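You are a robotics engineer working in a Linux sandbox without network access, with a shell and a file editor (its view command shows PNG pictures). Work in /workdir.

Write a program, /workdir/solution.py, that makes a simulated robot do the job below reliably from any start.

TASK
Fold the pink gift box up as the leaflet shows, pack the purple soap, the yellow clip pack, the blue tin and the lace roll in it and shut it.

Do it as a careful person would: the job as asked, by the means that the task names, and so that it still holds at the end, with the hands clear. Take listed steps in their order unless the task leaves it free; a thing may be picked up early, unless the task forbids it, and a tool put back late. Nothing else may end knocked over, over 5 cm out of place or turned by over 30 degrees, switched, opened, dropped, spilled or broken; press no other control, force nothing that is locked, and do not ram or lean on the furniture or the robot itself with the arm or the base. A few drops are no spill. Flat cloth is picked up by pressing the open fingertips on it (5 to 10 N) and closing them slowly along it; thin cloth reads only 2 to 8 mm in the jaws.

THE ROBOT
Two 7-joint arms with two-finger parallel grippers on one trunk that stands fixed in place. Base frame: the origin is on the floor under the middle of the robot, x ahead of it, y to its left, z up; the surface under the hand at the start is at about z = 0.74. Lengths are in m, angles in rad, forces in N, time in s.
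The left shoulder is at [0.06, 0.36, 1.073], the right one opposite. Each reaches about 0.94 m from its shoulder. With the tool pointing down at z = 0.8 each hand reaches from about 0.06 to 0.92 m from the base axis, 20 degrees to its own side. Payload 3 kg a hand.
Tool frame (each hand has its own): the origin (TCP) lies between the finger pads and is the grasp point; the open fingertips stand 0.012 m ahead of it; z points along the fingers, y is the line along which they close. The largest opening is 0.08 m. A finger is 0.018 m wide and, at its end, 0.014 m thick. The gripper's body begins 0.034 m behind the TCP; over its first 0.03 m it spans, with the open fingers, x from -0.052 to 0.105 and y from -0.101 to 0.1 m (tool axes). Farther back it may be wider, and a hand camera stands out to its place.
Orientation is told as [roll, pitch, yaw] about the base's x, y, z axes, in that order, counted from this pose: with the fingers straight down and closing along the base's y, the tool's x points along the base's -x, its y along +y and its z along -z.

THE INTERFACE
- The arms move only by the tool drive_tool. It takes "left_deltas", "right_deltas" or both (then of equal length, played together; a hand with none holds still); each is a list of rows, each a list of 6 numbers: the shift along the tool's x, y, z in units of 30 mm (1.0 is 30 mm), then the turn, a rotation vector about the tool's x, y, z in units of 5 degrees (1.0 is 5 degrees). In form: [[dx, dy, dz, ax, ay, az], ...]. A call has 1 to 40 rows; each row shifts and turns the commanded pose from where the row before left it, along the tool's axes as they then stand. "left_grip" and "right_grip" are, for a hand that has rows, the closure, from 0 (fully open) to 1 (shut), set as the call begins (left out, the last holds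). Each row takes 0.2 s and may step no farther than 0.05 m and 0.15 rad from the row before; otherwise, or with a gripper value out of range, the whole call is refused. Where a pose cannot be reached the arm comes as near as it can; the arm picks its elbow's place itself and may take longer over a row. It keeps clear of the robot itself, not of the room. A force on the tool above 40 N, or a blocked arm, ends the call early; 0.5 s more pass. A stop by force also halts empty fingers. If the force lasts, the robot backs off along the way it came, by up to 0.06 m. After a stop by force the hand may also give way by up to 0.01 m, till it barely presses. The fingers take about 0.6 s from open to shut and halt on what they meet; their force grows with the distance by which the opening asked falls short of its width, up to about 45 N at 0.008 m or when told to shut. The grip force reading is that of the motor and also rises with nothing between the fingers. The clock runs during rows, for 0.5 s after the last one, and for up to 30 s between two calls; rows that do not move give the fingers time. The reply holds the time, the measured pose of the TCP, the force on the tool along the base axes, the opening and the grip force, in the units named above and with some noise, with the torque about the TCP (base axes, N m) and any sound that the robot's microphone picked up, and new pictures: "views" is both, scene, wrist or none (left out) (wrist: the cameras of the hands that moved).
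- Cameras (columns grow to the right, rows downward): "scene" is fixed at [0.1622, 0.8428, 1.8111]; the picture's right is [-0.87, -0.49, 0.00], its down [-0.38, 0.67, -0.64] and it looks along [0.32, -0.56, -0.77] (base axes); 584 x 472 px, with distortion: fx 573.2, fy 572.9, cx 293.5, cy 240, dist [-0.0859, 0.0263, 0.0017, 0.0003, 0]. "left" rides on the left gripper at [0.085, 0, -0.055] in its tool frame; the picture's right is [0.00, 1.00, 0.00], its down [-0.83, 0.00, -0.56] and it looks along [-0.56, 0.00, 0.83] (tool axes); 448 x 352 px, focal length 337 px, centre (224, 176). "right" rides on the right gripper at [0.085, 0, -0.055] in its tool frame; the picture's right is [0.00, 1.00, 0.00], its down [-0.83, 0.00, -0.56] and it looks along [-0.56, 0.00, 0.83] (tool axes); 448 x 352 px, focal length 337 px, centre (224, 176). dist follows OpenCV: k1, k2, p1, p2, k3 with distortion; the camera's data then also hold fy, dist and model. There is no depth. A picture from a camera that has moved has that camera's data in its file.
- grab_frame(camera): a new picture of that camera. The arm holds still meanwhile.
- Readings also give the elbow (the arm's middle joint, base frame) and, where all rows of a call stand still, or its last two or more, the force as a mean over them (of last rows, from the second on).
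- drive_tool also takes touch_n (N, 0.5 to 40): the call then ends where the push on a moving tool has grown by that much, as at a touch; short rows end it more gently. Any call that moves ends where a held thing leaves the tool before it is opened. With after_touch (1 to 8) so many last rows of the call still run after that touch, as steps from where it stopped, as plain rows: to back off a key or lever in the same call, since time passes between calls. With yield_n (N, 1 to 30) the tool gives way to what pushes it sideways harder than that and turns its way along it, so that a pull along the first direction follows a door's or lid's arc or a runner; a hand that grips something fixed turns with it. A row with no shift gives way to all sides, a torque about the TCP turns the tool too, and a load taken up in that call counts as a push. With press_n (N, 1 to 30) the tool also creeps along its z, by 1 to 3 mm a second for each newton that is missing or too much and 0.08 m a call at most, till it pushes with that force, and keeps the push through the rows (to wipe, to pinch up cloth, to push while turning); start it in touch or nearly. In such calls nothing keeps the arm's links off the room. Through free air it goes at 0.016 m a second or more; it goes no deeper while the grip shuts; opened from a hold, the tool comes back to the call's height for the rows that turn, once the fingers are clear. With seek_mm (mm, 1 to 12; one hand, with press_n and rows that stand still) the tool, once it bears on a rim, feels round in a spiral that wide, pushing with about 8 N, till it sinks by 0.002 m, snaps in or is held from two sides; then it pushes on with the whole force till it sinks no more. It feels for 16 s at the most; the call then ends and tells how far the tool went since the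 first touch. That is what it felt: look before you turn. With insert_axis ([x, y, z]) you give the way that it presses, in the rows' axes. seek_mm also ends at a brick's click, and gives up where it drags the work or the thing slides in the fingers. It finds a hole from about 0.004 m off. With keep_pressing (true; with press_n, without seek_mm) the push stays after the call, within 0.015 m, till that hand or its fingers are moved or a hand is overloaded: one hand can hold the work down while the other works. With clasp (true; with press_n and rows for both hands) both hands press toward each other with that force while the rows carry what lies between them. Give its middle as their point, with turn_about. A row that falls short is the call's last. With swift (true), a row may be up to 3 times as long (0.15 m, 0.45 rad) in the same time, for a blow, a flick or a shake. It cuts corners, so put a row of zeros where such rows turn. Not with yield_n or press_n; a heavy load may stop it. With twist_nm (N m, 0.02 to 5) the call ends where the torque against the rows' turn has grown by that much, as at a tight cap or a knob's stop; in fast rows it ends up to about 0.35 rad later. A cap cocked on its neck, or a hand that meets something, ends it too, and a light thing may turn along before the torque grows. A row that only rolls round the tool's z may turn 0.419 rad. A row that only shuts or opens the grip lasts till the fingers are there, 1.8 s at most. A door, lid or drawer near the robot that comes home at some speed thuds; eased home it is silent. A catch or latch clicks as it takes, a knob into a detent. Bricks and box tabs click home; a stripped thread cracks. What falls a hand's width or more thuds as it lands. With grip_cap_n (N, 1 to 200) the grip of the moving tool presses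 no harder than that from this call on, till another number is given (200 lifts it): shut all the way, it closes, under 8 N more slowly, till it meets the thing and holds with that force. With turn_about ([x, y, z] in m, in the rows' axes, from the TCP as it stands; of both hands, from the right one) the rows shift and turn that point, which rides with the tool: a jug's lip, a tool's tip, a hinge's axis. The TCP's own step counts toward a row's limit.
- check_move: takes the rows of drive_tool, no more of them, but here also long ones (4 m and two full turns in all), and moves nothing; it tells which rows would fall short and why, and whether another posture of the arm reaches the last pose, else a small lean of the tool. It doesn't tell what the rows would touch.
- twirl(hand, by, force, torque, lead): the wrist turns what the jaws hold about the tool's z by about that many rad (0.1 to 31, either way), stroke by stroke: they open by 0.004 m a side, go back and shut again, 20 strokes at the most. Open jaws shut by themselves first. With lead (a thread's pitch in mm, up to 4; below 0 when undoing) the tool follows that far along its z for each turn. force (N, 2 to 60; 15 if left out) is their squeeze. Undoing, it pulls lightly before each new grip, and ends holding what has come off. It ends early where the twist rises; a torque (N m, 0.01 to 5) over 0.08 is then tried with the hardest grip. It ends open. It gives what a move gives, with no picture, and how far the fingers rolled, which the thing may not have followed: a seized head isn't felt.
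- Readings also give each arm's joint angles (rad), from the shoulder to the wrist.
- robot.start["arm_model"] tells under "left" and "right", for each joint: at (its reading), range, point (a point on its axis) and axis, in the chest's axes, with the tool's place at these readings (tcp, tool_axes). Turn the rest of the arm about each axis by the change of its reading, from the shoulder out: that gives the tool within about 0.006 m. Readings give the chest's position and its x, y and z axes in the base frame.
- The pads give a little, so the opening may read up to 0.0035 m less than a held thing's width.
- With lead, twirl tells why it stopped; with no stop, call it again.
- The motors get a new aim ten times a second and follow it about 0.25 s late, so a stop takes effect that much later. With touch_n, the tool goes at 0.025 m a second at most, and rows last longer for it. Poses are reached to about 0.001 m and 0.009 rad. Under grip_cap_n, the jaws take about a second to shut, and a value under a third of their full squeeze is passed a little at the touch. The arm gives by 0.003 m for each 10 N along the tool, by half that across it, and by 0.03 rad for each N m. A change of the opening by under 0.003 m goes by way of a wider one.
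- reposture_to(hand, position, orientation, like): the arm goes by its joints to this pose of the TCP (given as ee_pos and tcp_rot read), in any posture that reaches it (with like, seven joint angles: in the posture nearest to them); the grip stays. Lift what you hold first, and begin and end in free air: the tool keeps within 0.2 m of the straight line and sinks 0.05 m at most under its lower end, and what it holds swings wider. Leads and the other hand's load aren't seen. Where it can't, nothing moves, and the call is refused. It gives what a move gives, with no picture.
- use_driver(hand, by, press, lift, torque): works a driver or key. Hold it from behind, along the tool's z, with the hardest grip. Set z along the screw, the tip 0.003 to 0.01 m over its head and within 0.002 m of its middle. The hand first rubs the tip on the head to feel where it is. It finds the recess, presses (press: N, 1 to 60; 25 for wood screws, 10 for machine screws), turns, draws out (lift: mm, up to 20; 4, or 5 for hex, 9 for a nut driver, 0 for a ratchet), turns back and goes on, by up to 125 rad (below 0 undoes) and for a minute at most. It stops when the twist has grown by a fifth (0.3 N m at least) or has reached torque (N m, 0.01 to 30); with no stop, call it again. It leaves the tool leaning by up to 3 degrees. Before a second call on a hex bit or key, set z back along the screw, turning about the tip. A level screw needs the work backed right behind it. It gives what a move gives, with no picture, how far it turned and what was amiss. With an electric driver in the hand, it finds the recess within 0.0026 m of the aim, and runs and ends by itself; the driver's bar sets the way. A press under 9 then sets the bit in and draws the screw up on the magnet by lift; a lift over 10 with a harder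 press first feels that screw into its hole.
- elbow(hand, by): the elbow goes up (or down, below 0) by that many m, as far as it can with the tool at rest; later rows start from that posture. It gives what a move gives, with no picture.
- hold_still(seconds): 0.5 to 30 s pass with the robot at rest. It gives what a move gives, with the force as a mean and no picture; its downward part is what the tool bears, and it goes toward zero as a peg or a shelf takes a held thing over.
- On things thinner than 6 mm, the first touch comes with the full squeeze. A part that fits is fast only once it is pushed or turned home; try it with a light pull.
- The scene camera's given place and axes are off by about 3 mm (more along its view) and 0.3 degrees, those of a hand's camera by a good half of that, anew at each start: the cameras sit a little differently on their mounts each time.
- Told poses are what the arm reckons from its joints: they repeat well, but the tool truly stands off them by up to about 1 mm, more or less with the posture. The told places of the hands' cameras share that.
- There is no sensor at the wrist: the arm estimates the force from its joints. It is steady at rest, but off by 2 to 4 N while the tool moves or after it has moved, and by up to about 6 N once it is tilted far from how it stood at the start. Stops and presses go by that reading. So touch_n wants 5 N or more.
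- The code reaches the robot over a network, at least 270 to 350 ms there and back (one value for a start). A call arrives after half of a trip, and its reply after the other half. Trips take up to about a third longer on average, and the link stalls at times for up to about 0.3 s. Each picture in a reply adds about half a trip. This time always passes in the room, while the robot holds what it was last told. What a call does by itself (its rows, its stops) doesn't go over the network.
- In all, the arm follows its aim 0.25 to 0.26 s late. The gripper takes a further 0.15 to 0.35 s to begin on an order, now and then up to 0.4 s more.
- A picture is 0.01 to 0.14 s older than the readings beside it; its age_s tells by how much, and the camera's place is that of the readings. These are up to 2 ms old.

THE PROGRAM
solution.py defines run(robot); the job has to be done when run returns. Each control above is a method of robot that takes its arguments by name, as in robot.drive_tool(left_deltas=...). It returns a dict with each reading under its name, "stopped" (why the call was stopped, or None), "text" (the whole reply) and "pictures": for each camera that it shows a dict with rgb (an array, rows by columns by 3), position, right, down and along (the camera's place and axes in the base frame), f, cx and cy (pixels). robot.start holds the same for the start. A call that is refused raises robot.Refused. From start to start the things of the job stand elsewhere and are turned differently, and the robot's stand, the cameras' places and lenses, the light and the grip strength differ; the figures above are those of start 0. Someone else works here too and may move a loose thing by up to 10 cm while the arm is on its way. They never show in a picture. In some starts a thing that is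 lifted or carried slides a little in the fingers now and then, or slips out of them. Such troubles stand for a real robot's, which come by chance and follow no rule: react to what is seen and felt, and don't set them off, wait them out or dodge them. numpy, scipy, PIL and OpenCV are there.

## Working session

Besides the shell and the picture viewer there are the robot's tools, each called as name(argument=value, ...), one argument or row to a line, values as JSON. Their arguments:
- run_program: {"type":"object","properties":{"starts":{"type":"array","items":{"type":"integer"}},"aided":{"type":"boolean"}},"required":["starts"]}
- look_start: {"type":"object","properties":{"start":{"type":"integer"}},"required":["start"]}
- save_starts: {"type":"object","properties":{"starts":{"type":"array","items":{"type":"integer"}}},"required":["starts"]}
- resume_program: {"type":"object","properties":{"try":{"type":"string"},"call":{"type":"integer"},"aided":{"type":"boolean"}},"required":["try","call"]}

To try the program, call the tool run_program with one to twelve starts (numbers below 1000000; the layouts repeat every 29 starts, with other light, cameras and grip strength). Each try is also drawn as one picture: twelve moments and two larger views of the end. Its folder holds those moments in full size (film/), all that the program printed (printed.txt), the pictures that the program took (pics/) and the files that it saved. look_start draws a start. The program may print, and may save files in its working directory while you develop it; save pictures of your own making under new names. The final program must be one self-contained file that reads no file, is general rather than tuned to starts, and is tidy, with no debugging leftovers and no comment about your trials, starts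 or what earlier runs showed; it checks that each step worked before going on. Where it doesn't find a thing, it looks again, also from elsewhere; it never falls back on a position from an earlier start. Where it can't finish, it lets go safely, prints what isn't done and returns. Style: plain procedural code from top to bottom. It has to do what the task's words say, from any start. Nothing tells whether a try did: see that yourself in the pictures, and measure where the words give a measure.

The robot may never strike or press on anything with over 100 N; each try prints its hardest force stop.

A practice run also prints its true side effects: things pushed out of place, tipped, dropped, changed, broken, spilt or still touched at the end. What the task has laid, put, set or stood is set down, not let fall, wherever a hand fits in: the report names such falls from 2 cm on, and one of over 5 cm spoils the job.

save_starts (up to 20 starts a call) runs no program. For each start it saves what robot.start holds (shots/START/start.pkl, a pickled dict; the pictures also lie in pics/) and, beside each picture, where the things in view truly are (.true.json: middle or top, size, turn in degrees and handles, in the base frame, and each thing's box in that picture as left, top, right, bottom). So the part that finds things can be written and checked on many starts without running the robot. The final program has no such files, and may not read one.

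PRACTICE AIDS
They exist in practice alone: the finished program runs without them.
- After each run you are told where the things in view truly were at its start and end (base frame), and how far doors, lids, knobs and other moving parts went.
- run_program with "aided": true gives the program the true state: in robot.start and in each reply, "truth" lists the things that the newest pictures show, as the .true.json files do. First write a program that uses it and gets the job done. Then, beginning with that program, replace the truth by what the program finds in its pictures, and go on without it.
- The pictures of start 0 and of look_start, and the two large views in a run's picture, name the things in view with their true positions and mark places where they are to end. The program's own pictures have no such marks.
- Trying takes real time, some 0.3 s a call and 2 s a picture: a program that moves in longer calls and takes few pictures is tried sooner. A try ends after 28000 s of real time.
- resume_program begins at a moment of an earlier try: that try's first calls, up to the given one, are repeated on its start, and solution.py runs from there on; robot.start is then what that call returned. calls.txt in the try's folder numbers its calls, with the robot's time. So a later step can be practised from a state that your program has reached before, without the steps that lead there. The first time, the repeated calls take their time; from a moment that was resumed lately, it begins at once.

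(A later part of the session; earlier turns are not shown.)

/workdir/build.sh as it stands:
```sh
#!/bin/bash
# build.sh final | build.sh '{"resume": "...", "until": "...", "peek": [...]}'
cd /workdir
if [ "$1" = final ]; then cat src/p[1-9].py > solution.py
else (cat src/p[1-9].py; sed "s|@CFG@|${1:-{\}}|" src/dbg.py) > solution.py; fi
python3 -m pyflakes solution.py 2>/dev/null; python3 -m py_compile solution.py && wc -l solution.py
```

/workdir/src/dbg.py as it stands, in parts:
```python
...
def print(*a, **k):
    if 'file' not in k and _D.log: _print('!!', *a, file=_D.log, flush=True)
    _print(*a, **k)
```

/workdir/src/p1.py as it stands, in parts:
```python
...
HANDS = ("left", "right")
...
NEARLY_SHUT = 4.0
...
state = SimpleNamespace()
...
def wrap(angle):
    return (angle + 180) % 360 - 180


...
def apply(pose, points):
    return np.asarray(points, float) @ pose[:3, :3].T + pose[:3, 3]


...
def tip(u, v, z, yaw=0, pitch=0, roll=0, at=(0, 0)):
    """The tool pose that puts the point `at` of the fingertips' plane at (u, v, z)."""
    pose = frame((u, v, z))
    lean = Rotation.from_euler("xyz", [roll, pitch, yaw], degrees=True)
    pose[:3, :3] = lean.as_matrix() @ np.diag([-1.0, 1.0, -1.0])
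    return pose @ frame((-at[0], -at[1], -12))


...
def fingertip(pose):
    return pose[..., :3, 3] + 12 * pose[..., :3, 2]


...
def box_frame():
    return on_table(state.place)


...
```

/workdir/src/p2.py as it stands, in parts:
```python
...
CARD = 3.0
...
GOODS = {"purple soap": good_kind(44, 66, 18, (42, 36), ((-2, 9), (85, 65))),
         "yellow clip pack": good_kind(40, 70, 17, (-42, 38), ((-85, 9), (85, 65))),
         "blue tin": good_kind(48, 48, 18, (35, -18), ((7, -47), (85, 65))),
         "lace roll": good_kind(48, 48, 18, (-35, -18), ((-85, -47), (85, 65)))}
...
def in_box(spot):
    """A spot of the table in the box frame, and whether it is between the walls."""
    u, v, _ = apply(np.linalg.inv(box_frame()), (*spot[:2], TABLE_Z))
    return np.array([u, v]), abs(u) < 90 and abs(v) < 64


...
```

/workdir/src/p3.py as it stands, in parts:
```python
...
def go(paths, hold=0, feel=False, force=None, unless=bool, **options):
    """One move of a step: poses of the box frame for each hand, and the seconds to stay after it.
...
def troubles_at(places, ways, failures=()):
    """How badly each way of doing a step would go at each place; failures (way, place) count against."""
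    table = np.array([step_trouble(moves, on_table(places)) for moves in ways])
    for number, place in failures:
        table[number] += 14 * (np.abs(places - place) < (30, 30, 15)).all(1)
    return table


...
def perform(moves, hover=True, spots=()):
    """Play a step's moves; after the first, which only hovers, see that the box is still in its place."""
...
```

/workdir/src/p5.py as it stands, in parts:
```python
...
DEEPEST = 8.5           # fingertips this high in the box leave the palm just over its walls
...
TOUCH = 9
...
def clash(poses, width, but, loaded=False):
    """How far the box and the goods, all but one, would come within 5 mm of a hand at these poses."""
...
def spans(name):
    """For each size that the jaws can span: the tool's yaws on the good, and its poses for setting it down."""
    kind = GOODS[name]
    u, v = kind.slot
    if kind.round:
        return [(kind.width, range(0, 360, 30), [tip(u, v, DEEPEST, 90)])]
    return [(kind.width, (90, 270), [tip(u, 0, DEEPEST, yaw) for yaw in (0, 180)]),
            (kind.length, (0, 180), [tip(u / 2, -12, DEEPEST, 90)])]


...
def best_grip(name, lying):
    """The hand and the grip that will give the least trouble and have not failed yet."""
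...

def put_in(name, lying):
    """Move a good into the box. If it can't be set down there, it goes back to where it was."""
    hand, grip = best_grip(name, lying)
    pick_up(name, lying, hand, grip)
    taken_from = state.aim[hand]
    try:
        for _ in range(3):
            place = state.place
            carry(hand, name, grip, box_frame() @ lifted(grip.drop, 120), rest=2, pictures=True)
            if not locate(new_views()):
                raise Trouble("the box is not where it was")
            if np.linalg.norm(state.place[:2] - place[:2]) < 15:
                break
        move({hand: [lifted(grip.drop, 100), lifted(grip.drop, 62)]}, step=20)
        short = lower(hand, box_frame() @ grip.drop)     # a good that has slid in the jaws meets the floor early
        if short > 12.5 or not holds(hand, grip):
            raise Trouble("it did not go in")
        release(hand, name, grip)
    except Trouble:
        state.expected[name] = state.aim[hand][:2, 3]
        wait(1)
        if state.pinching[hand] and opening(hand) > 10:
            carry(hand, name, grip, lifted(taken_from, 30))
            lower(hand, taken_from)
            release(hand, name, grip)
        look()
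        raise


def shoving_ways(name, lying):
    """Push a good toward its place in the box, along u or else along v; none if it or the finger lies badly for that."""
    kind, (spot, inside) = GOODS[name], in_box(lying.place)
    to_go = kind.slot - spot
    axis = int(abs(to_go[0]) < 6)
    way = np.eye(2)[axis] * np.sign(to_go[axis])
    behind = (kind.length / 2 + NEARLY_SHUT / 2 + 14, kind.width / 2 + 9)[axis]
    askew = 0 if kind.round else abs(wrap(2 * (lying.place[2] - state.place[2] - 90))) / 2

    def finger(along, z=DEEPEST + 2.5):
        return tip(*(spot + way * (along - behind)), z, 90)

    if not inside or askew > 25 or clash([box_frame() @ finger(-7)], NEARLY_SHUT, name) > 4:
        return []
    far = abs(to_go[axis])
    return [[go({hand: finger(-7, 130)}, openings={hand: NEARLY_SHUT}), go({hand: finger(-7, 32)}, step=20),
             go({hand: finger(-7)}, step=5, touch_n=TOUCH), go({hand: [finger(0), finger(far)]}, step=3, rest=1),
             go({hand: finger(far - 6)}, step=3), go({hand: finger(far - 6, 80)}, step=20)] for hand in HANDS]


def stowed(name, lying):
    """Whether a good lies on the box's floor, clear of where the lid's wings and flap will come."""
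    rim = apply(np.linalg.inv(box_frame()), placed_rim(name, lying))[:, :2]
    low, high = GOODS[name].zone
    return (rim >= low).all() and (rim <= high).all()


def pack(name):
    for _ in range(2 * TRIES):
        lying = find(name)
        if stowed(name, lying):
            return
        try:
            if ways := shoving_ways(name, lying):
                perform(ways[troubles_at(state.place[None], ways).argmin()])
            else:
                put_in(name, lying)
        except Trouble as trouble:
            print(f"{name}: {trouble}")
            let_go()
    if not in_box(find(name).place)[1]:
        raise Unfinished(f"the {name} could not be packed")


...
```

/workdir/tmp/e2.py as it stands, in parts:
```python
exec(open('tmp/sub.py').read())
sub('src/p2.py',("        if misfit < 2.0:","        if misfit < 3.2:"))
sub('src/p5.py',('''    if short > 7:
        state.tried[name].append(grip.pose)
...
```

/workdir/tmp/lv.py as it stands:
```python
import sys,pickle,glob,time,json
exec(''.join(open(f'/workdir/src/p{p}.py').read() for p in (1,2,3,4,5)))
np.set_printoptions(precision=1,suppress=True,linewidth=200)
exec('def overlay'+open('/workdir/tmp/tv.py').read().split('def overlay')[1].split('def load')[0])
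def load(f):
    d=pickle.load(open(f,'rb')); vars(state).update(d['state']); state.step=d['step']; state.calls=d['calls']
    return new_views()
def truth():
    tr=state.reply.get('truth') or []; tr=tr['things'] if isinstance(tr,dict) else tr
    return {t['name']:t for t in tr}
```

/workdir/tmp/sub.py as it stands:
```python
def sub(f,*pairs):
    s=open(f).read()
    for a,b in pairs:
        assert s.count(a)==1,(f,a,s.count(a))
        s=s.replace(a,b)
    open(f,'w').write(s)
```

```bash
cd /workdir; grep -v CHECK runs/090_start29/log.txt | grep -E "find|!!|messed|STOP|/[0-9]+ *$|o[0-9]+/" | sed -E 's/ [lr]\[-?[0-9. ]+ +-?[0-9.]+ +2[56][0-9. ]*\] F\[[-0-9 ]*\] o80//; s/STOP.*/STOP/' | cut -c1-110 | head -90
```

```text
  find v32 c250 L8 [724.1 -81.2  91.4] err[ 1.1 -2.2]
256 t=719 r[326.4  48.   11.2] F[1 0 1] o44/15
257 t=721 r[367.1  15.6  30.1] F[ 1  0 -1] o44/14
  messed purple soap
  find v34 c260 L8 [ 724.4 -130.    92. ] err[ 0.4 -2. ]
266 t=744 r[362.4  15.   11.2] F[1 0 0] o66/15
267 t=749 r[ 20.9 -11.7 129.3] F[ 1  0 -1] o66/14
268 t=751 r[ 20.8 -11.9  70.4] F[0 0 0] o66/14
269 t=755 r[ 21.  -12.5   9.2] F[0 0 1] o66/14
  find v37 c272 L3 in[ 21.2 -16.7] y-1 err[-1.1 -0.2]
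  find v39 c281 L3 in[ 42.9 -15.4] y0 err[-0.9  0.1]
286 t=805 l[ 41.1 -15.6  32.4] F[-1  3 -1] o56 STOP
!! purple soap: a finger came down on something
  find v41 c288 L3 in[ 42.9 -15.3] y0 err[-0.1 -0.4]
293 t=826 l[ 19.1 -16.3  50.5] F[0 1 0] o62 STOP
!! purple soap: a finger came down on something
  find v43 c295 L3 in[ 42.9 -15.3] y-0 err[ 0.1 -0.6]
   box v43 c295 t=834 at[473,134,-49] mm=0.000 err[-0.5,-1.2,0.0] IW=99/94
300 t=847 l[ 29.1 -16.2  50.6] F[1 2 1] o56 STOP
!! purple soap: the jaws did not close on it squarely
  find v45 c304 L3 in[ 42.8 -15.5] y0 err[-0.1 -0.6]
   box v45 c304 t=859 at[472,134,-49] mm=0.000 err[-0.5,-1.1,0.0] IW=99/94
309 t=872 l[ 52.6 -15.9  32. ] F[-1  3  0] o55 STOP
!! purple soap: the jaws did not close on it squarely
  find v47 c313 L3 in[ 43.1 -15.4] y0 err[-0.5 -0.5]
   box v47 c313 t=886 at[472,133,-49] mm=0.000 err[-1.1,-0.9,-0.0] IW=99/93
318 t=900 l[ 42.7 -19.5  49.6] F[-1  1  1] o80 STOP
!! purple soap: the jaws did not close on it squarely
  find v49 c322 L3 in[ 42.9 -15.5] y0 err[-0.1 -0.8]
   box v49 c322 t=915 at[473,133,-49] mm=0.000 err[-0.4,-1.2,-0.1] IW=99/93
327 t=928 l[ 64.4 -16.2  20.9] F[-1  2  2] o56 STOP
!! purple soap: the jaws did not close on it squarely
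  find v51 c331 L3 in[ 43.1 -15.5] y-0 err[-0.7  0.1]
   box v51 c331 t=941 at[470,127,-51] mm=0.000 err[-0.5,-1.6,0.5] IW=99/93
336 t=953 l[ 19.1 -15.4  52.3] F[-1  0  1] o62 STOP
!! purple soap: the jaws did not close on it squarely
  find v53 c340 L3 in[ 43.3 -15.2] y0 err[-0.5 -0.1]
   box v53 c340 t=966 at[469,127,-52] mm=0.000 err[-1.5,-0.8,0.4] WT=82/88 IW=99/92
345 t=979 l[ 29.5 -15.3  20.8] F[-2  3  1] o56 STOP
!! purple soap: the jaws did not close on it squarely
  find v55 c349 L3 in[ 43.2 -15.2] y0 err[-0.1  0.3]
   box v55 c349 t=992 at[463,123,-52] mm=0.000 err[-0.8,-1.3,0.2] WT=82/88 IW=99/92
  find v56 c350 L8 [ 726.2 -165.4   93.1] err[ 1.2 -2.4]
356 t=1013 r[389.5  29.6  10.9] F[1 1 0] o39/14
357 t=1016 r[359.1 -10.3  31.1] F[1 2 0] o39/14
  messed yellow clip pack
  find v58 c360 L8 [ 677.6 -166.3   85.2] err[ 0.6 -0.3]
!! yellow clip pack: it is not where it was
  find v60 c365 L8 [ 677.6 -166.3   85.2] err[ 0.6 -0.3]
371 t=1052 r[359.7 -10.2  11. ] F[0 1 0] o41/15
372 t=1058 r[-42.3   0.4 129.3] F[0 0 0] o41/14
373 t=1060 r[-42.6   0.4  71.6] F[1 0 0] o41/14
374 t=1064 r[-42.8   0.2   9.2] F[ 1  1 -1] o41/14
  find v63 c377 L3 in[-45.1  -1.8] y8 err[-1.  -0.2]
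   box v63 c377 t=1072 at[463,122,-52] mm=0.000 err[-0.6,-1.5,0.2] WT=82/88 IW=99/92
  find v65 c386 L3 in[-44.   36.4] y1 err[-0.2 -0.3]
   box v65 c386 t=1102 at[463,123,-52] mm=0.000 err[-0.6,-1.4,0.2] WT=82/88 IW=99/92
  find v66 c387 L8 [ 634.9 -167.1   59.9] err[ 0.9 -2.1]
393 t=1124 r[331.1 -43.2  11.6] F[0 1 0] o46/13
394 t=1127 r[270.9   1.7  31.2] F[1 1 0] o46/13
  messed blue tin
  find v68 c397 L8 [630.6 -88.5   0. ] err[-1.4  1.5]
!! blue tin: it is not where it was
  find v70 c402 L8 [630.7 -88.8  60. ] err[-1.3  1.2]
!! blue tin: it is not where it was
  find v72 c407 L8 [630.8 -88.7  59.9] err[-1.2  1.3]
!! blue tin: it is not where it was
  find v74 c412 L8 [630.8 -88.8  59.8] err[-1.2  1.2]
418 t=1201 r[269.8   1.2  11.2] F[ 2 -1  1] o48/14
419 t=1206 r[ 35.3 -18.  128.8] F[1 0 1] o48/14
420 t=1208 r[ 35.2 -17.8  70.5] F[0 1 0] o48/15
421 t=1211 r[ 35.5 -17.5  24. ] F[2 0 1] o48/15 STOP
422 t=1213 r[ 35.3 -17.5  24. ] F[2 0 1] o48/14
423 t=1216 r[268.2  -1.4  40.7] F[1 0 0] o48/15
424 t=1220 r[269.   -1.5  11.1] F[ 2 -1  1] o48/14
  look v77 c427 t=1228 at[464,123,-52] mm=0.000 err[0.3,-1.2,-0.1] WT=82/88 IW=99/92
!! blue tin: it did not go in
  find v78 c428 L8 [628.9 -88.9  59.6] err[-1.1  1.1]
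!! blue tin: it is not where it was
  find v80 c433 L8 [628.7 -88.7  59.7] err[-1.3  1.3]
!! blue tin: it is not where it was
  find v82 c438 L8 [629.2 -89.2  -0.1] err[-0.8  0.8]
!! blue tin: it is not where it was
  find v84 c443 L8 [629.1 -89.   59.8] err[-0.9  1. ]
449 t=1298 l[268.9   0.1  11. ] F[-2  3  0] o47/14
450 t=1302 l[ 35.3 -17.7 127.9] F[ 0  1 -2] o47/14
451 t=1304 l[ 35.4 -18.7  70.2] F[0 2 1] o47/14
452 t=1308 l[ 35.4 -17.6  23.9] F[-1  2  1] o47/14 STOP
453 t=1309 l[ 35.3 -17.7  23.9] F[0 2 1] o47/14
454 t=1313 l[268.6  -3.4  40.3] F[-1  2 -1] o47/14
```

```bash
cd /workdir; cat > tmp/e3.py <<'EOF'
exec(open('tmp/sub.py').read())
s=open('src/p5.py').read()
a=s.index('def shoving_ways('); b=s.index('def stowed(')
s=s[:a]+'''def shoving_ways(name, lying):
    """Push a good toward its place in the box, along u or else along v; none if it lies badly for that."""
    kind, (spot, inside) = GOODS[name], in_box(lying.place)
    askew = 0 if kind.round else abs(wrap(2 * (lying.place[2] - state.place[2] - 90))) / 2
    if not inside or askew > 25:
        return []

    def finger(along, z=DEEPEST + 2.5):
        return tip(*(spot + way * (along - behind)), z, 90)

    for axis, least, behind in ((0, 6, kind.length / 2 + NEARLY_SHUT / 2 + 14), (1, 2, kind.width / 2 + 9)):
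        to_go = kind.slot[axis] - spot[axis]
        way, far = np.eye(2)[axis] * np.sign(to_go), abs(to_go)
        for gap in (7, 3):
            if far > least and clash([box_frame() @ finger(-gap)], NEARLY_SHUT, name) < 3.5:
                return [[go({hand: finger(-gap, 130)}, openings={hand: NEARLY_SHUT}), go({hand: finger(-gap, 60)}, step=20),
                         go({hand: finger(-gap)}, step=5, touch_n=TOUCH), go({hand: finger(far)}, step=3, rest=1),
                         go({hand: finger(far - 6)}, step=3), go({hand: finger(far - 6, 80)}, step=20)] for hand in HANDS]
    return []


'''+s[b:]
open('src/p5.py','w').write(s)
sub('src/p5.py',("tip(u / 2, -12, DEEPEST, 90)","tip(0.62 * u, -5, DEEPEST, 90)"),
('''def put_in(name, lying):
    """Move a good into the box. If it can't be set down there, it goes back to where it was."""
    hand, grip = best_grip(name, lying)
''','''def put_in(name, lying, hand, grip):
    """Move a good into the box. If it can't be set down there, it goes back to where it was."""
'''),
('''        try:
            if ways := shoving_ways(name, lying):
                perform(ways[troubles_at(state.place[None], ways).argmin()])
            else:
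                put_in(name, lying)
''','''        try:
            if ways := shoving_ways(name, lying):
                perform(ways[troubles_at(state.place[None], ways).argmin()])
                continue
            hand, grip = best_grip(name, lying)
            if lying.level == CARD and clash([grip.pose], grip.wide, name) > 5.5:
                return      # it is in the box, and no finger fits in beside it
            put_in(name, lying, hand, grip)
'''))
EOF
python3 tmp/e3.py; cat > tmp/t5.py <<'EOF'
exec(open('tmp/lv.py').read())
c=pickle.load(open('runs/089_start29/ck_337.pkl','rb')); vars(state).update(c['state']); state.tried={}
print(state.angles)
def at(u,v,yaw=90): return SimpleNamespace(place=np.array([*apply(box_frame(),(u,v,0))[:2],state.place[2]+yaw]),level=CARD)
state.lying={}
for name,u,v in [('purple soap',42,0),('purple soap',26,-5),('purple soap',42,-10),('purple soap',42,-15),('purple soap',42,25),('blue tin',35,-26),('blue tin',20,-18),('blue tin',0,20)]:
    l=at(u,v); w=shoving_ways(name,l); t=time.time(); h,g=best_grip(name,l)
    print(name,u,v,[fingertip(m.paths['left'][-1]) for m in w[0][2:4]] if w else None, h, g.across,g.wide,g.shift, round(clash([g.pose],g.wide,name),1), round(time.time()-t,1))
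EOF
python3 tmp/t5.py
```

```text
{'base': 0.0, 'front wall': 90, 'wall top': 82, 'inner wall': 99, 'back wall': np.float64(38.31736290270367), 'lid': np.float64(1.7330835901378496), 'flap': np.float64(102.64697337697311), 'right side': np.float64(90.20814132990462), 'right front ear': np.float64(86.70596379120819), 'right back ear': np.float64(86.60671674388406), 'right wing': np.float64(50.78775440514639), 'left side': np.float64(89.49625001934461), 'left front ear': np.float64(91.97770156841563), 'left back ear': np.float64(87.81546853862464), 'left wing': np.float64(49.61113301567978)}
purple soap 42 0 [array([ 42., -38.,  11.]), array([42.,  5., 11.])] left 44 62 0.0 3.9 0.4
purple soap 26 -5 [array([-30.,  -5.,  11.]), array([-7., -5., 11.])] left 44 56 0.0 3.9 0.3
purple soap 42 -10 [array([ 42., -48.,  11.]), array([42.,  5., 11.])] left 44 51 0.0 4.4 0.3
purple soap 42 -15 [array([ 42., -49.,  11.]), array([42.,  5., 11.])] left 44 56 0.0 9.6 0.4
purple soap 42 25 [array([ 42., -13.,  11.]), array([42.,  5., 11.])] left 44 62 22.0 3.9 0.4
blue tin 35 -26 None left 48 55 0 3.5 0.1
blue tin 20 -18 [array([-27., -18.,  11.]), array([ -5., -18.,  11.])] left 48 66 0 3.5 0.1
blue tin 0 20 [array([-47.,  20.,  11.]), array([-5., 20., 11.])] left 48 66 0 3.5 0.1
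```

```bash
cd /workdir; ./build.sh '{}'
```

```text
1912 solution.py
```

run_program(
  starts=[51,52,54,56,57,113,59,61,62,63,53,82],
  aided=true,
)

```text
start 51: the program ran to its end; ended at 1139 s after 382 calls; force stops 0; side effects: none; picture: runs/091_start51/film.png
truly, at the start (base frame, m): pink gift box middle [0.644, 0.156, 0.741], turned -30.0 degrees; purple soap middle [0.64, -0.241, 0.757], turned 173.0 degrees; pink gift box inside top [0.644, 0.157, 0.743], turned -30.0 degrees; yellow clip pack middle [0.557, -0.231, 0.756], turned 173.0 degrees; blue tin middle [0.568, -0.141, 0.757], turned 173.0 degrees; lace roll middle [0.651, -0.151, 0.757], turned 173.0 degrees; pink gift box left side middle [0.543, 0.213, 0.741], turned to 0.0 degrees (shut 90.0, open 0.0); pink gift box left back ear middle [0.587, 0.292, 0.741], turned to 0.0 degrees (shut 90.0, open 0.0); board of goods middle [0.603, -0.193, 0.744], turned 173.0 degrees; pink gift box back wall middle [0.689, 0.235, 0.741], turned to -0.0 degrees (shut 90.0, open 0.0); pink gift box left front ear middle [0.497, 0.132, 0.741], turned to -0.0 degrees (shut 90.0, open 0.0); pink gift box front wall middle [0.599, 0.076, 0.741], turned to -0.0 degrees (shut 90.0, open 0.0); pink gift box left lid wing middle [0.641, 0.364, 0.741], turned to 0.0 degrees (shut 90.0, open 0.0); pink gift box wall top middle [0.585, 0.052, 0.741], turned to -0.0 degrees (shut 90.0, open 0.0); pink gift box lid middle [0.731, 0.31, 0.741], turned to -0.0 degrees (shut 90.0, open 0.0); pink gift box inner wall middle [0.571, 0.028, 0.741], turned to -0.0 degrees (shut 90.0, open 0.0)
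truly, at the end (base frame, m): pink gift box middle [0.501, 0.089, 0.741], turned -71.0 degrees; pink gift box left lid wing middle [0.477, 0.173, 0.772], turned to 87.7 degrees (shut 90.0, open 0.0); pink gift box left side middle [0.472, 0.176, 0.766], turned to 89.2 degrees (shut 90.0, open 0.0); pink gift box right lid wing middle [0.533, 0.007, 0.772], turned to 87.8 degrees (shut 90.0, open 0.0); pink gift box right side middle [0.53, 0.002, 0.766], turned to 89.4 degrees (shut 90.0, open 0.0); pink gift box right front ear middle [0.461, 0.009, 0.766], turned to 89.6 degrees (shut 90.0, open 0.0); pink gift box wall top middle [0.441, 0.068, 0.791], turned to 78.8 degrees (shut 90.0, open 0.0); pink gift box lid middle [0.507, 0.091, 0.79], turned to 92.0 degrees (shut 90.0, open 0.0); pink gift box lid flap middle [0.453, 0.072, 0.77], turned to 100.4 degrees (shut 90.0, open 0.0); pink gift box inner wall middle [0.445, 0.07, 0.768], turned to 100.2 degrees (shut 90.0, open 0.0); pink gift box back wall middle [0.565, 0.11, 0.766], turned to 88.3 degrees (shut 90.0, open 0.0); pink gift box front wall middle [0.438, 0.067, 0.766], turned to 89.5 degrees (shut 90.0, open 0.0); board of goods middle [0.603, -0.193, 0.744], turned 173.0 degrees
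truly, parts that move: pink gift box left side turns from 90 (shut) to 0 (open) degrees: 0 at the start, 0 to 134.1 on the way, 89.2 at the end; pink gift box left back ear turns from 90 (shut) to 0 (open) degrees: 0 at the start, 0 to 151.8 on the way, 90.9 at the end; pink gift box back wall turns from 90 (shut) to 0 (open) degrees: -0 at the start, -0.7 to 90.5 on the way, 88.3 at the end; pink gift box left front ear turns from 90 (shut) to 0 (open) degrees: -0 at the start, -0 to 151.2 on the way, 89.6 at the end; pink gift box front wall turns from 90 (shut) to 0 (open) degrees: -0 at the start, -0 to 91.3 on the way, 89.5 at the end; pink gift box left lid wing turns from 90 (shut) to 0 (open) degrees: 0 at the start, 0 to 100.9 on the way, 87.7 at the end; pink gift box wall top turns from 90 (shut) to 0 (open) degrees: -0 at the start, -1.6 to 79.5 on the way, 78.8 at the end; pink gift box lid turns from 90 (shut) to 0 (open) degrees: -0 at the start, -0 to 92 on the way, 92 at the end
lace roll: the jaws did not close on it squarely
The box is folded, packed and shut.

start 52: the program ran to its end; ended at 1093 s after 364 calls; force stops 0; side effects: none; picture: runs/091_start52/film.png
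truly, at the start (base frame, m): pink gift box middle [0.647, 0.081, 0.741], turned 82.0 degrees; purple soap middle [0.576, -0.221, 0.757], turned -99.0 degrees; pink gift box inside top [0.646, 0.082, 0.743], turned 82.0 degrees; yellow clip pack middle [0.563, -0.304, 0.756], turned -99.0 degrees; blue tin middle [0.473, -0.29, 0.757], turned -99.0 degrees; lace roll middle [0.486, -0.207, 0.757], turned -99.0 degrees; pink gift box left lid wing middle [0.454, 0.004, 0.741], turned to 0.0 degrees (shut 90.0, open 0.0); pink gift box lid middle [0.472, 0.107, 0.741], turned to -0.0 degrees (shut 90.0, open 0.0); pink gift box back wall middle [0.557, 0.095, 0.741], turned to -0.0 degrees (shut 90.0, open 0.0); pink gift box left back ear middle [0.54, -0.02, 0.741], turned to 0.0 degrees (shut 90.0, open 0.0); pink gift box lid flap middle [0.391, 0.119, 0.741], turned to 0.0 degrees (shut 90.0, open 0.0); pink gift box right lid wing middle [0.484, 0.212, 0.741], turned to 0.0 degrees (shut 90.0, open 0.0); pink gift box left side middle [0.63, -0.033, 0.741], turned to 0.0 degrees (shut 90.0, open 0.0); pink gift box right back ear middle [0.574, 0.209, 0.741], turned to 0.0 degrees (shut 90.0, open 0.0); board of goods middle [0.527, -0.256, 0.744], turned -99.0 degrees; pink gift box right side middle [0.664, 0.196, 0.741], turned to 0.0 degrees (shut 90.0, open 0.0)
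truly, at the end (base frame, m): pink gift box middle [0.485, 0.085, 0.741], turned -71.0 degrees; pink gift box left lid wing middle [0.458, 0.168, 0.772], turned to 87.7 degrees (shut 90.0, open 0.0); pink gift box right lid wing middle [0.516, 0.002, 0.772], turned to 87.7 degrees (shut 90.0, open 0.0); pink gift box right side middle [0.515, -0.002, 0.766], turned to 89.2 degrees (shut 90.0, open 0.0); pink gift box left side middle [0.455, 0.171, 0.766], turned to 89.2 degrees (shut 90.0, open 0.0); pink gift box left back ear middle [0.524, 0.166, 0.766], turned to 89.7 degrees (shut 90.0, open 0.0); pink gift box right front ear middle [0.446, 0.005, 0.766], turned to 89.6 degrees (shut 90.0, open 0.0); pink gift box wall top middle [0.425, 0.064, 0.791], turned to 82.9 degrees (shut 90.0, open 0.0); pink gift box lid middle [0.49, 0.086, 0.79], turned to 90.1 degrees (shut 90.0, open 0.0); pink gift box lid flap middle [0.436, 0.068, 0.77], turned to 102.6 degrees (shut 90.0, open 0.0); pink gift box inner wall middle [0.429, 0.065, 0.767], turned to 96.2 degrees (shut 90.0, open 0.0); pink gift box front wall middle [0.422, 0.063, 0.766], turned to 89.5 degrees (shut 90.0, open 0.0); pink gift box back wall middle [0.548, 0.106, 0.766], turned to 90.2 degrees (shut 90.0, open 0.0); board of goods middle [0.527, -0.256, 0.744], turned -99.0 degrees
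truly, parts that move: pink gift box left lid wing turns from 90 (shut) to 0 (open) degrees: 0 at the start, 0 to 96.4 on the way, 87.7 at the end; pink gift box lid turns from 90 (shut) to 0 (open) degrees: -0 at the start, -0.1 to 90.1 on the way, 90.1 at the end; pink gift box back wall turns from 90 (shut) to 0 (open) degrees: -0 at the start, -0.5 to 90.5 on the way, 90.2 at the end; pink gift box left back ear turns from 90 (shut) to 0 (open) degrees: 0 at the start, -2 to 150.5 on the way, 89.7 at the end; pink gift box lid flap turns from 90 (shut) to 0 (open) degrees: 0 at the start, 0 to 172 on the way, 102.6 at the end; pink gift box right lid wing turns from 90 (shut) to 0 (open) degrees: 0 at the start, 0 to 98.4 on the way, 87.7 at the end; pink gift box left side turns from 90 (shut) to 0 (open) degrees: 0 at the start, 0 to 135.4 on the way, 89.2 at the end; pink gift box right back ear turns from 90 (shut) to 0 (open) degrees: 0 at the start, -4 to 150.5 on the way, 89.7 at the end
yellow clip pack: a finger came down on something
The box is folded, packed and shut.

start 54: the program ran to its end; ended at 1179 s after 393 calls; force stops 0; side effects: none; picture: runs/091_start54/film.png
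truly, at the start (base frame, m): pink gift box middle [0.451, 0.18, 0.741], turned -32.0 degrees; purple soap middle [0.503, -0.074, 0.757], turned -46.0 degrees; pink gift box inside top [0.452, 0.182, 0.743], turned -32.0 degrees; yellow clip pack middle [0.561, -0.135, 0.756], turned -46.0 degrees; blue tin middle [0.495, -0.198, 0.757], turned -46.0 degrees; lace roll middle [0.437, -0.137, 0.757], turned -46.0 degrees; board of goods middle [0.501, -0.134, 0.744], turned -46.0 degrees; pink gift box right back ear middle [0.598, 0.197, 0.741], turned to 0.0 degrees (shut 90.0, open 0.0); pink gift box back wall middle [0.499, 0.258, 0.741], turned to -0.0 degrees (shut 90.0, open 0.0); pink gift box right lid wing middle [0.635, 0.278, 0.741], turned to 0.0 degrees (shut 90.0, open 0.0); pink gift box lid middle [0.544, 0.331, 0.741], turned to -0.0 degrees (shut 90.0, open 0.0); pink gift box right side middle [0.55, 0.119, 0.741], turned to 0.0 degrees (shut 90.0, open 0.0); pink gift box left back ear middle [0.4, 0.318, 0.741], turned to 0.0 degrees (shut 90.0, open 0.0); pink gift box lid flap middle [0.587, 0.4, 0.741], turned to 0.0 degrees (shut 90.0, open 0.0); pink gift box left lid wing middle [0.456, 0.389, 0.741], turned to 0.0 degrees (shut 90.0, open 0.0); pink gift box right front ear middle [0.502, 0.041, 0.741], turned to -0.0 degrees (shut 90.0, open 0.0)
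truly, at the end (base frame, m): pink gift box middle [0.48, 0.099, 0.741], turned -69.0 degrees; pink gift box left lid wing middle [0.453, 0.182, 0.771], turned to 87.8 degrees (shut 90.0, open 0.0); pink gift box left side middle [0.448, 0.185, 0.766], turned to 89.8 degrees (shut 90.0, open 0.0); pink gift box right lid wing middle [0.514, 0.018, 0.771], turned to 87.7 degrees (shut 90.0, open 0.0); pink gift box right side middle [0.513, 0.013, 0.766], turned to 89.3 degrees (shut 90.0, open 0.0); pink gift box left back ear middle [0.517, 0.181, 0.766], turned to 89.5 degrees (shut 90.0, open 0.0); pink gift box right front ear middle [0.443, 0.018, 0.766], turned to 89.6 degrees (shut 90.0, open 0.0); board of goods middle [0.501, -0.134, 0.744], turned -46.0 degrees; pink gift box wall top middle [0.421, 0.077, 0.791], turned to 82.8 degrees (shut 90.0, open 0.0); pink gift box lid middle [0.486, 0.101, 0.79], turned to 91.9 degrees (shut 90.0, open 0.0); pink gift box lid flap middle [0.432, 0.081, 0.769], turned to 101.0 degrees (shut 90.0, open 0.0); pink gift box back wall middle [0.543, 0.123, 0.766], turned to 88.9 degrees (shut 90.0, open 0.0); pink gift box inner wall middle [0.424, 0.078, 0.767], turned to 96.3 degrees (shut 90.0, open 0.0); pink gift box front wall middle [0.418, 0.076, 0.766], turned to 89.5 degrees (shut 90.0, open 0.0)
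truly, parts that move: pink gift box right back ear turns from 90 (shut) to 0 (open) degrees: 0 at the start, -1.4 to 150.5 on the way, 89.5 at the end; pink gift box back wall turns from 90 (shut) to 0 (open) degrees: -0 at the start, -0.6 to 90.5 on the way, 88.9 at the end; pink gift box right lid wing turns from 90 (shut) to 0 (open) degrees: 0 at the start, 0 to 95.9 on the way, 87.7 at the end; pink gift box lid turns from 90 (shut) to 0 (open) degrees: -0 at the start, -0.1 to 91.9 on the way, 91.9 at the end; pink gift box right side turns from 90 (shut) to 0 (open) degrees: 0 at the start, 0 to 135 on the way, 89.3 at the end; pink gift box left back ear turns from 90 (shut) to 0 (open) degrees: 0 at the start, -3.2 to 149.6 on the way, 89.5 at the end; pink gift box lid flap turns from 90 (shut) to 0 (open) degrees: 0 at the start, 0 to 172 on the way, 101 at the end; pink gift box left lid wing turns from 90 (shut) to 0 (open) degrees: 0 at the start, 0 to 96.8 on the way, 87.8 at the end
on the way to a look: the left arm fell short
The box is folded, packed and shut.

start 56: the program ran to its end; ended at 1081 s after 362 calls; force stops 0; side effects: none; picture: runs/091_start56/film.png
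truly, at the start (base frame, m): pink gift box middle [0.516, 0.239, 0.741], turned -86.0 degrees; purple soap middle [0.473, -0.082, 0.757], turned 15.0 degrees; yellow clip pack middle [0.554, -0.061, 0.756], turned 15.0 degrees; blue tin middle [0.577, -0.149, 0.757], turned 15.0 degrees; lace roll middle [0.495, -0.17, 0.757], turned 15.0 degrees; pink gift box left back ear middle [0.599, 0.361, 0.741], turned to 0.0 degrees (shut 90.0, open 0.0); pink gift box left side middle [0.508, 0.355, 0.741], turned to 0.0 degrees (shut 90.0, open 0.0); board of goods middle [0.524, -0.113, 0.744], turned 15.0 degrees; pink gift box left lid wing middle [0.689, 0.357, 0.741], turned to 0.0 degrees (shut 90.0, open 0.0); pink gift box back wall middle [0.607, 0.245, 0.741], turned to -0.0 degrees (shut 90.0, open 0.0); pink gift box lid middle [0.693, 0.252, 0.741], turned to -0.0 degrees (shut 90.0, open 0.0); pink gift box left front ear middle [0.416, 0.348, 0.741], turned to -0.0 degrees (shut 90.0, open 0.0); pink gift box front wall middle [0.425, 0.233, 0.741], turned to -0.0 degrees (shut 90.0, open 0.0); pink gift box wall top middle [0.398, 0.231, 0.741], turned to -0.0 degrees (shut 90.0, open 0.0); pink gift box lid flap middle [0.775, 0.257, 0.741], turned to 0.0 degrees (shut 90.0, open 0.0); pink gift box right back ear middle [0.615, 0.13, 0.741], turned to 0.0 degrees (shut 90.0, open 0.0)
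truly, at the end (base frame, m): pink gift box middle [0.48, 0.099, 0.741], turned -69.0 degrees; pink gift box left lid wing middle [0.45, 0.181, 0.771], turned to 87.7 degrees (shut 90.0, open 0.0); pink gift box right lid wing middle [0.512, 0.017, 0.771], turned to 87.7 degrees (shut 90.0, open 0.0); pink gift box left side middle [0.447, 0.185, 0.766], turned to 89.2 degrees (shut 90.0, open 0.0); pink gift box right side middle [0.512, 0.013, 0.766], turned to 89.3 degrees (shut 90.0, open 0.0); pink gift box left back ear middle [0.516, 0.181, 0.766], turned to 90.0 degrees (shut 90.0, open 0.0); pink gift box right front ear middle [0.442, 0.018, 0.766], turned to 89.6 degrees (shut 90.0, open 0.0); board of goods middle [0.524, -0.113, 0.744], turned 15.0 degrees; pink gift box wall top middle [0.42, 0.076, 0.791], turned to 82.6 degrees (shut 90.0, open 0.0); pink gift box lid middle [0.484, 0.1, 0.79], turned to 90.2 degrees (shut 90.0, open 0.0); pink gift box lid flap middle [0.431, 0.08, 0.769], turned to 102.5 degrees (shut 90.0, open 0.0); pink gift box inner wall middle [0.424, 0.078, 0.767], turned to 96.5 degrees (shut 90.0, open 0.0); pink gift box back wall middle [0.542, 0.122, 0.766], turned to 90.5 degrees (shut 90.0, open 0.0); pink gift box front wall middle [0.417, 0.075, 0.766], turned to 89.5 degrees (shut 90.0, open 0.0)
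truly, parts that move: pink gift box left back ear turns from 90 (shut) to 0 (open) degrees: 0 at the start, -3.9 to 150.7 on the way, 90 at the end; pink gift box left side turns from 90 (shut) to 0 (open) degrees: 0 at the start, 0 to 136.4 on the way, 89.2 at the end; pink gift box left lid wing turns from 90 (shut) to 0 (open) degrees: 0 at the start, -0.1 to 95.6 on the way, 87.7 at the end; pink gift box back wall turns from 90 (shut) to 0 (open) degrees: -0 at the start, -0.6 to 90.5 on the way, 90.5 at the end; pink gift box lid turns from 90 (shut) to 0 (open) degrees: -0 at the start, -0 to 90.2 on the way, 90.2 at the end; pink gift box left front ear turns from 90 (shut) to 0 (open) degrees: -0 at the start, -3.9 to 151.5 on the way, 89.6 at the end; pink gift box front wall turns from 90 (shut) to 0 (open) degrees: -0 at the start, -0.1 to 90.5 on the way, 89.5 at the end; pink gift box wall top turns from 90 (shut) to 0 (open) degrees: -0 at the start, -0 to 98.3 on the way, 82.6 at the end
The box is folded, packed and shut.

start 57: the program ran to its end; ended at 1138 s after 382 calls; force stops 0; side effects: none; picture: runs/091_start57/film.png
truly, at the start (base frame, m): pink gift box middle [0.472, 0.167, 0.741], turned -99.0 degrees; purple soap middle [0.619, -0.065, 0.757], turned -77.0 degrees; pink gift box inside top [0.473, 0.166, 0.743], turned -99.0 degrees; yellow clip pack middle [0.639, -0.147, 0.756], turned -77.0 degrees; blue tin middle [0.55, -0.168, 0.757], turned -77.0 degrees; lace roll middle [0.531, -0.086, 0.757], turned -77.0 degrees; pink gift box left back ear middle [0.58, 0.266, 0.741], turned to 0.0 degrees (shut 90.0, open 0.0); pink gift box left side middle [0.49, 0.281, 0.741], turned to 0.0 degrees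 (shut 90.0, open 0.0); pink gift box back wall middle [0.562, 0.152, 0.741], turned to -0.0 degrees (shut 90.0, open 0.0); pink gift box left lid wing middle [0.666, 0.241, 0.741], turned to 0.0 degrees (shut 90.0, open 0.0); pink gift box lid middle [0.646, 0.138, 0.741], turned to -0.0 degrees (shut 90.0, open 0.0); board of goods middle [0.587, -0.116, 0.744], turned -77.0 degrees; pink gift box left front ear middle [0.399, 0.296, 0.741], turned to -0.0 degrees (shut 90.0, open 0.0); pink gift box front wall middle [0.381, 0.181, 0.741], turned to -0.0 degrees (shut 90.0, open 0.0); pink gift box lid flap middle [0.727, 0.125, 0.741], turned to 0.0 degrees (shut 90.0, open 0.0); pink gift box right back ear middle [0.542, 0.038, 0.741], turned to 0.0 degrees (shut 90.0, open 0.0)
truly, at the end (base frame, m): pink gift box middle [0.455, 0.079, 0.741], turned -71.0 degrees; pink gift box left lid wing middle [0.428, 0.162, 0.772], turned to 87.7 degrees (shut 90.0, open 0.0); pink gift box right lid wing middle [0.486, -0.004, 0.772], turned to 87.7 degrees (shut 90.0, open 0.0); pink gift box left side middle [0.425, 0.165, 0.766], turned to 89.2 degrees (shut 90.0, open 0.0); pink gift box right side middle [0.486, -0.008, 0.766], turned to 89.2 degrees (shut 90.0, open 0.0); pink gift box left back ear middle [0.494, 0.16, 0.766], turned to 90.0 degrees (shut 90.0, open 0.0); pink gift box right front ear middle [0.416, -0.001, 0.766], turned to 89.6 degrees (shut 90.0, open 0.0); pink gift box wall top middle [0.396, 0.058, 0.791], turned to 83.2 degrees (shut 90.0, open 0.0); pink gift box lid middle [0.46, 0.08, 0.79], turned to 89.9 degrees (shut 90.0, open 0.0); pink gift box lid flap middle [0.406, 0.061, 0.77], turned to 102.5 degrees (shut 90.0, open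 0.0); pink gift box inner wall middle [0.399, 0.059, 0.767], turned to 95.9 degrees (shut 90.0, open 0.0); pink gift box front wall middle [0.392, 0.056, 0.766], turned to 89.4 degrees (shut 90.0, open 0.0); pink gift box back wall middle [0.518, 0.101, 0.766], turned to 90.4 degrees (shut 90.0, open 0.0); board of goods middle [0.587, -0.116, 0.744], turned -77.0 degrees; box leaflet middle [0.855, 0.132, 0.873], turned -94.0 degrees
truly, parts that move: pink gift box left back ear turns from 90 (shut) to 0 (open) degrees: 0 at the start, -4 to 149.6 on the way, 90 at the end; pink gift box left side turns from 90 (shut) to 0 (open) degrees: 0 at the start, 0 to 136.5 on the way, 89.2 at the end; pink gift box back wall turns from 90 (shut) to 0 (open) degrees: -0 at the start, -0.7 to 90.5 on the way, 90.4 at the end; pink gift box left lid wing turns from 90 (shut) to 0 (open) degrees: 0 at the start, -0.1 to 96.6 on the way, 87.7 at the end; pink gift box lid turns from 90 (shut) to 0 (open) degrees: -0 at the start, -0 to 89.9 on the way, 89.9 at the end; pink gift box left front ear turns from 90 (shut) to 0 (open) degrees: -0 at the start, -4 to 151.7 on the way, 89.6 at the end; pink gift box front wall turns from 90 (shut) to 0 (open) degrees: -0 at the start, -0.2 to 90.5 on the way, 89.4 at the end; pink gift box lid flap turns from 90 (shut) to 0 (open) degrees: 0 at the start, 0 to 172 on the way, 102.5 at the end
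The box is folded, packed and shut.

start 113: the program ran to its end; ended at 1191 s after 408 calls; force stops 0; side effects: none; picture: runs/091_start113/film.png
truly, at the start (base frame, m): pink gift box middle [0.519, 0.229, 0.741], turned -6.0 degrees; purple soap middle [0.554, -0.127, 0.757], turned -121.0 degrees; pink gift box inside top [0.519, 0.231, 0.743], turned -6.0 degrees; yellow clip pack middle [0.512, -0.199, 0.756], turned -121.0 degrees; blue tin middle [0.433, -0.153, 0.757], turned -121.0 degrees; lace roll middle [0.476, -0.08, 0.757], turned -121.0 degrees; board of goods middle [0.496, -0.141, 0.744], turned -121.0 degrees; pink gift box right side middle [0.635, 0.218, 0.741], turned to 0.0 degrees (shut 90.0, open 0.0); pink gift box front wall middle [0.51, 0.139, 0.741], turned to -0.0 degrees (shut 90.0, open 0.0); pink gift box right front ear middle [0.625, 0.126, 0.741], turned to -0.0 degrees (shut 90.0, open 0.0); pink gift box wall top middle [0.507, 0.111, 0.741], turned to -0.0 degrees (shut 90.0, open 0.0); pink gift box back wall middle [0.528, 0.32, 0.741], turned to -0.0 degrees (shut 90.0, open 0.0); pink gift box right back ear middle [0.644, 0.308, 0.741], turned to 0.0 degrees (shut 90.0, open 0.0); pink gift box inner wall middle [0.504, 0.084, 0.741], turned to -0.0 degrees (shut 90.0, open 0.0); pink gift box left side middle [0.403, 0.241, 0.741], turned to 0.0 degrees (shut 90.0, open 0.0); pink gift box left front ear middle [0.394, 0.149, 0.741], turned to -0.0 degrees (shut 90.0, open 0.0)
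truly, at the end (base frame, m): pink gift box middle [0.453, 0.101, 0.741], turned -71.0 degrees; pink gift box left lid wing middle [0.426, 0.185, 0.772], turned to 87.7 degrees (shut 90.0, open 0.0); pink gift box right lid wing middle [0.483, 0.018, 0.772], turned to 87.7 degrees (shut 90.0, open 0.0); pink gift box left side middle [0.423, 0.188, 0.766], turned to 89.2 degrees (shut 90.0, open 0.0); pink gift box right side middle [0.483, 0.014, 0.766], turned to 89.3 degrees (shut 90.0, open 0.0); pink gift box left back ear middle [0.492, 0.182, 0.766], turned to 90.0 degrees (shut 90.0, open 0.0); pink gift box right front ear middle [0.413, 0.021, 0.766], turned to 89.6 degrees (shut 90.0, open 0.0); pink gift box wall top middle [0.393, 0.08, 0.791], turned to 82.1 degrees (shut 90.0, open 0.0); board of goods middle [0.496, -0.141, 0.744], turned -121.0 degrees; pink gift box lid middle [0.457, 0.102, 0.79], turned to 89.8 degrees (shut 90.0, open 0.0); pink gift box lid flap middle [0.404, 0.084, 0.77], turned to 102.6 degrees (shut 90.0, open 0.0); pink gift box inner wall middle [0.397, 0.082, 0.767], turned to 97.0 degrees (shut 90.0, open 0.0); pink gift box back wall middle [0.516, 0.122, 0.766], turned to 90.5 degrees (shut 90.0, open 0.0); pink gift box front wall middle [0.39, 0.079, 0.766], turned to 89.5 degrees (shut 90.0, open 0.0); box leaflet middle [0.872, 0.188, 0.873], turned -89.0 degrees
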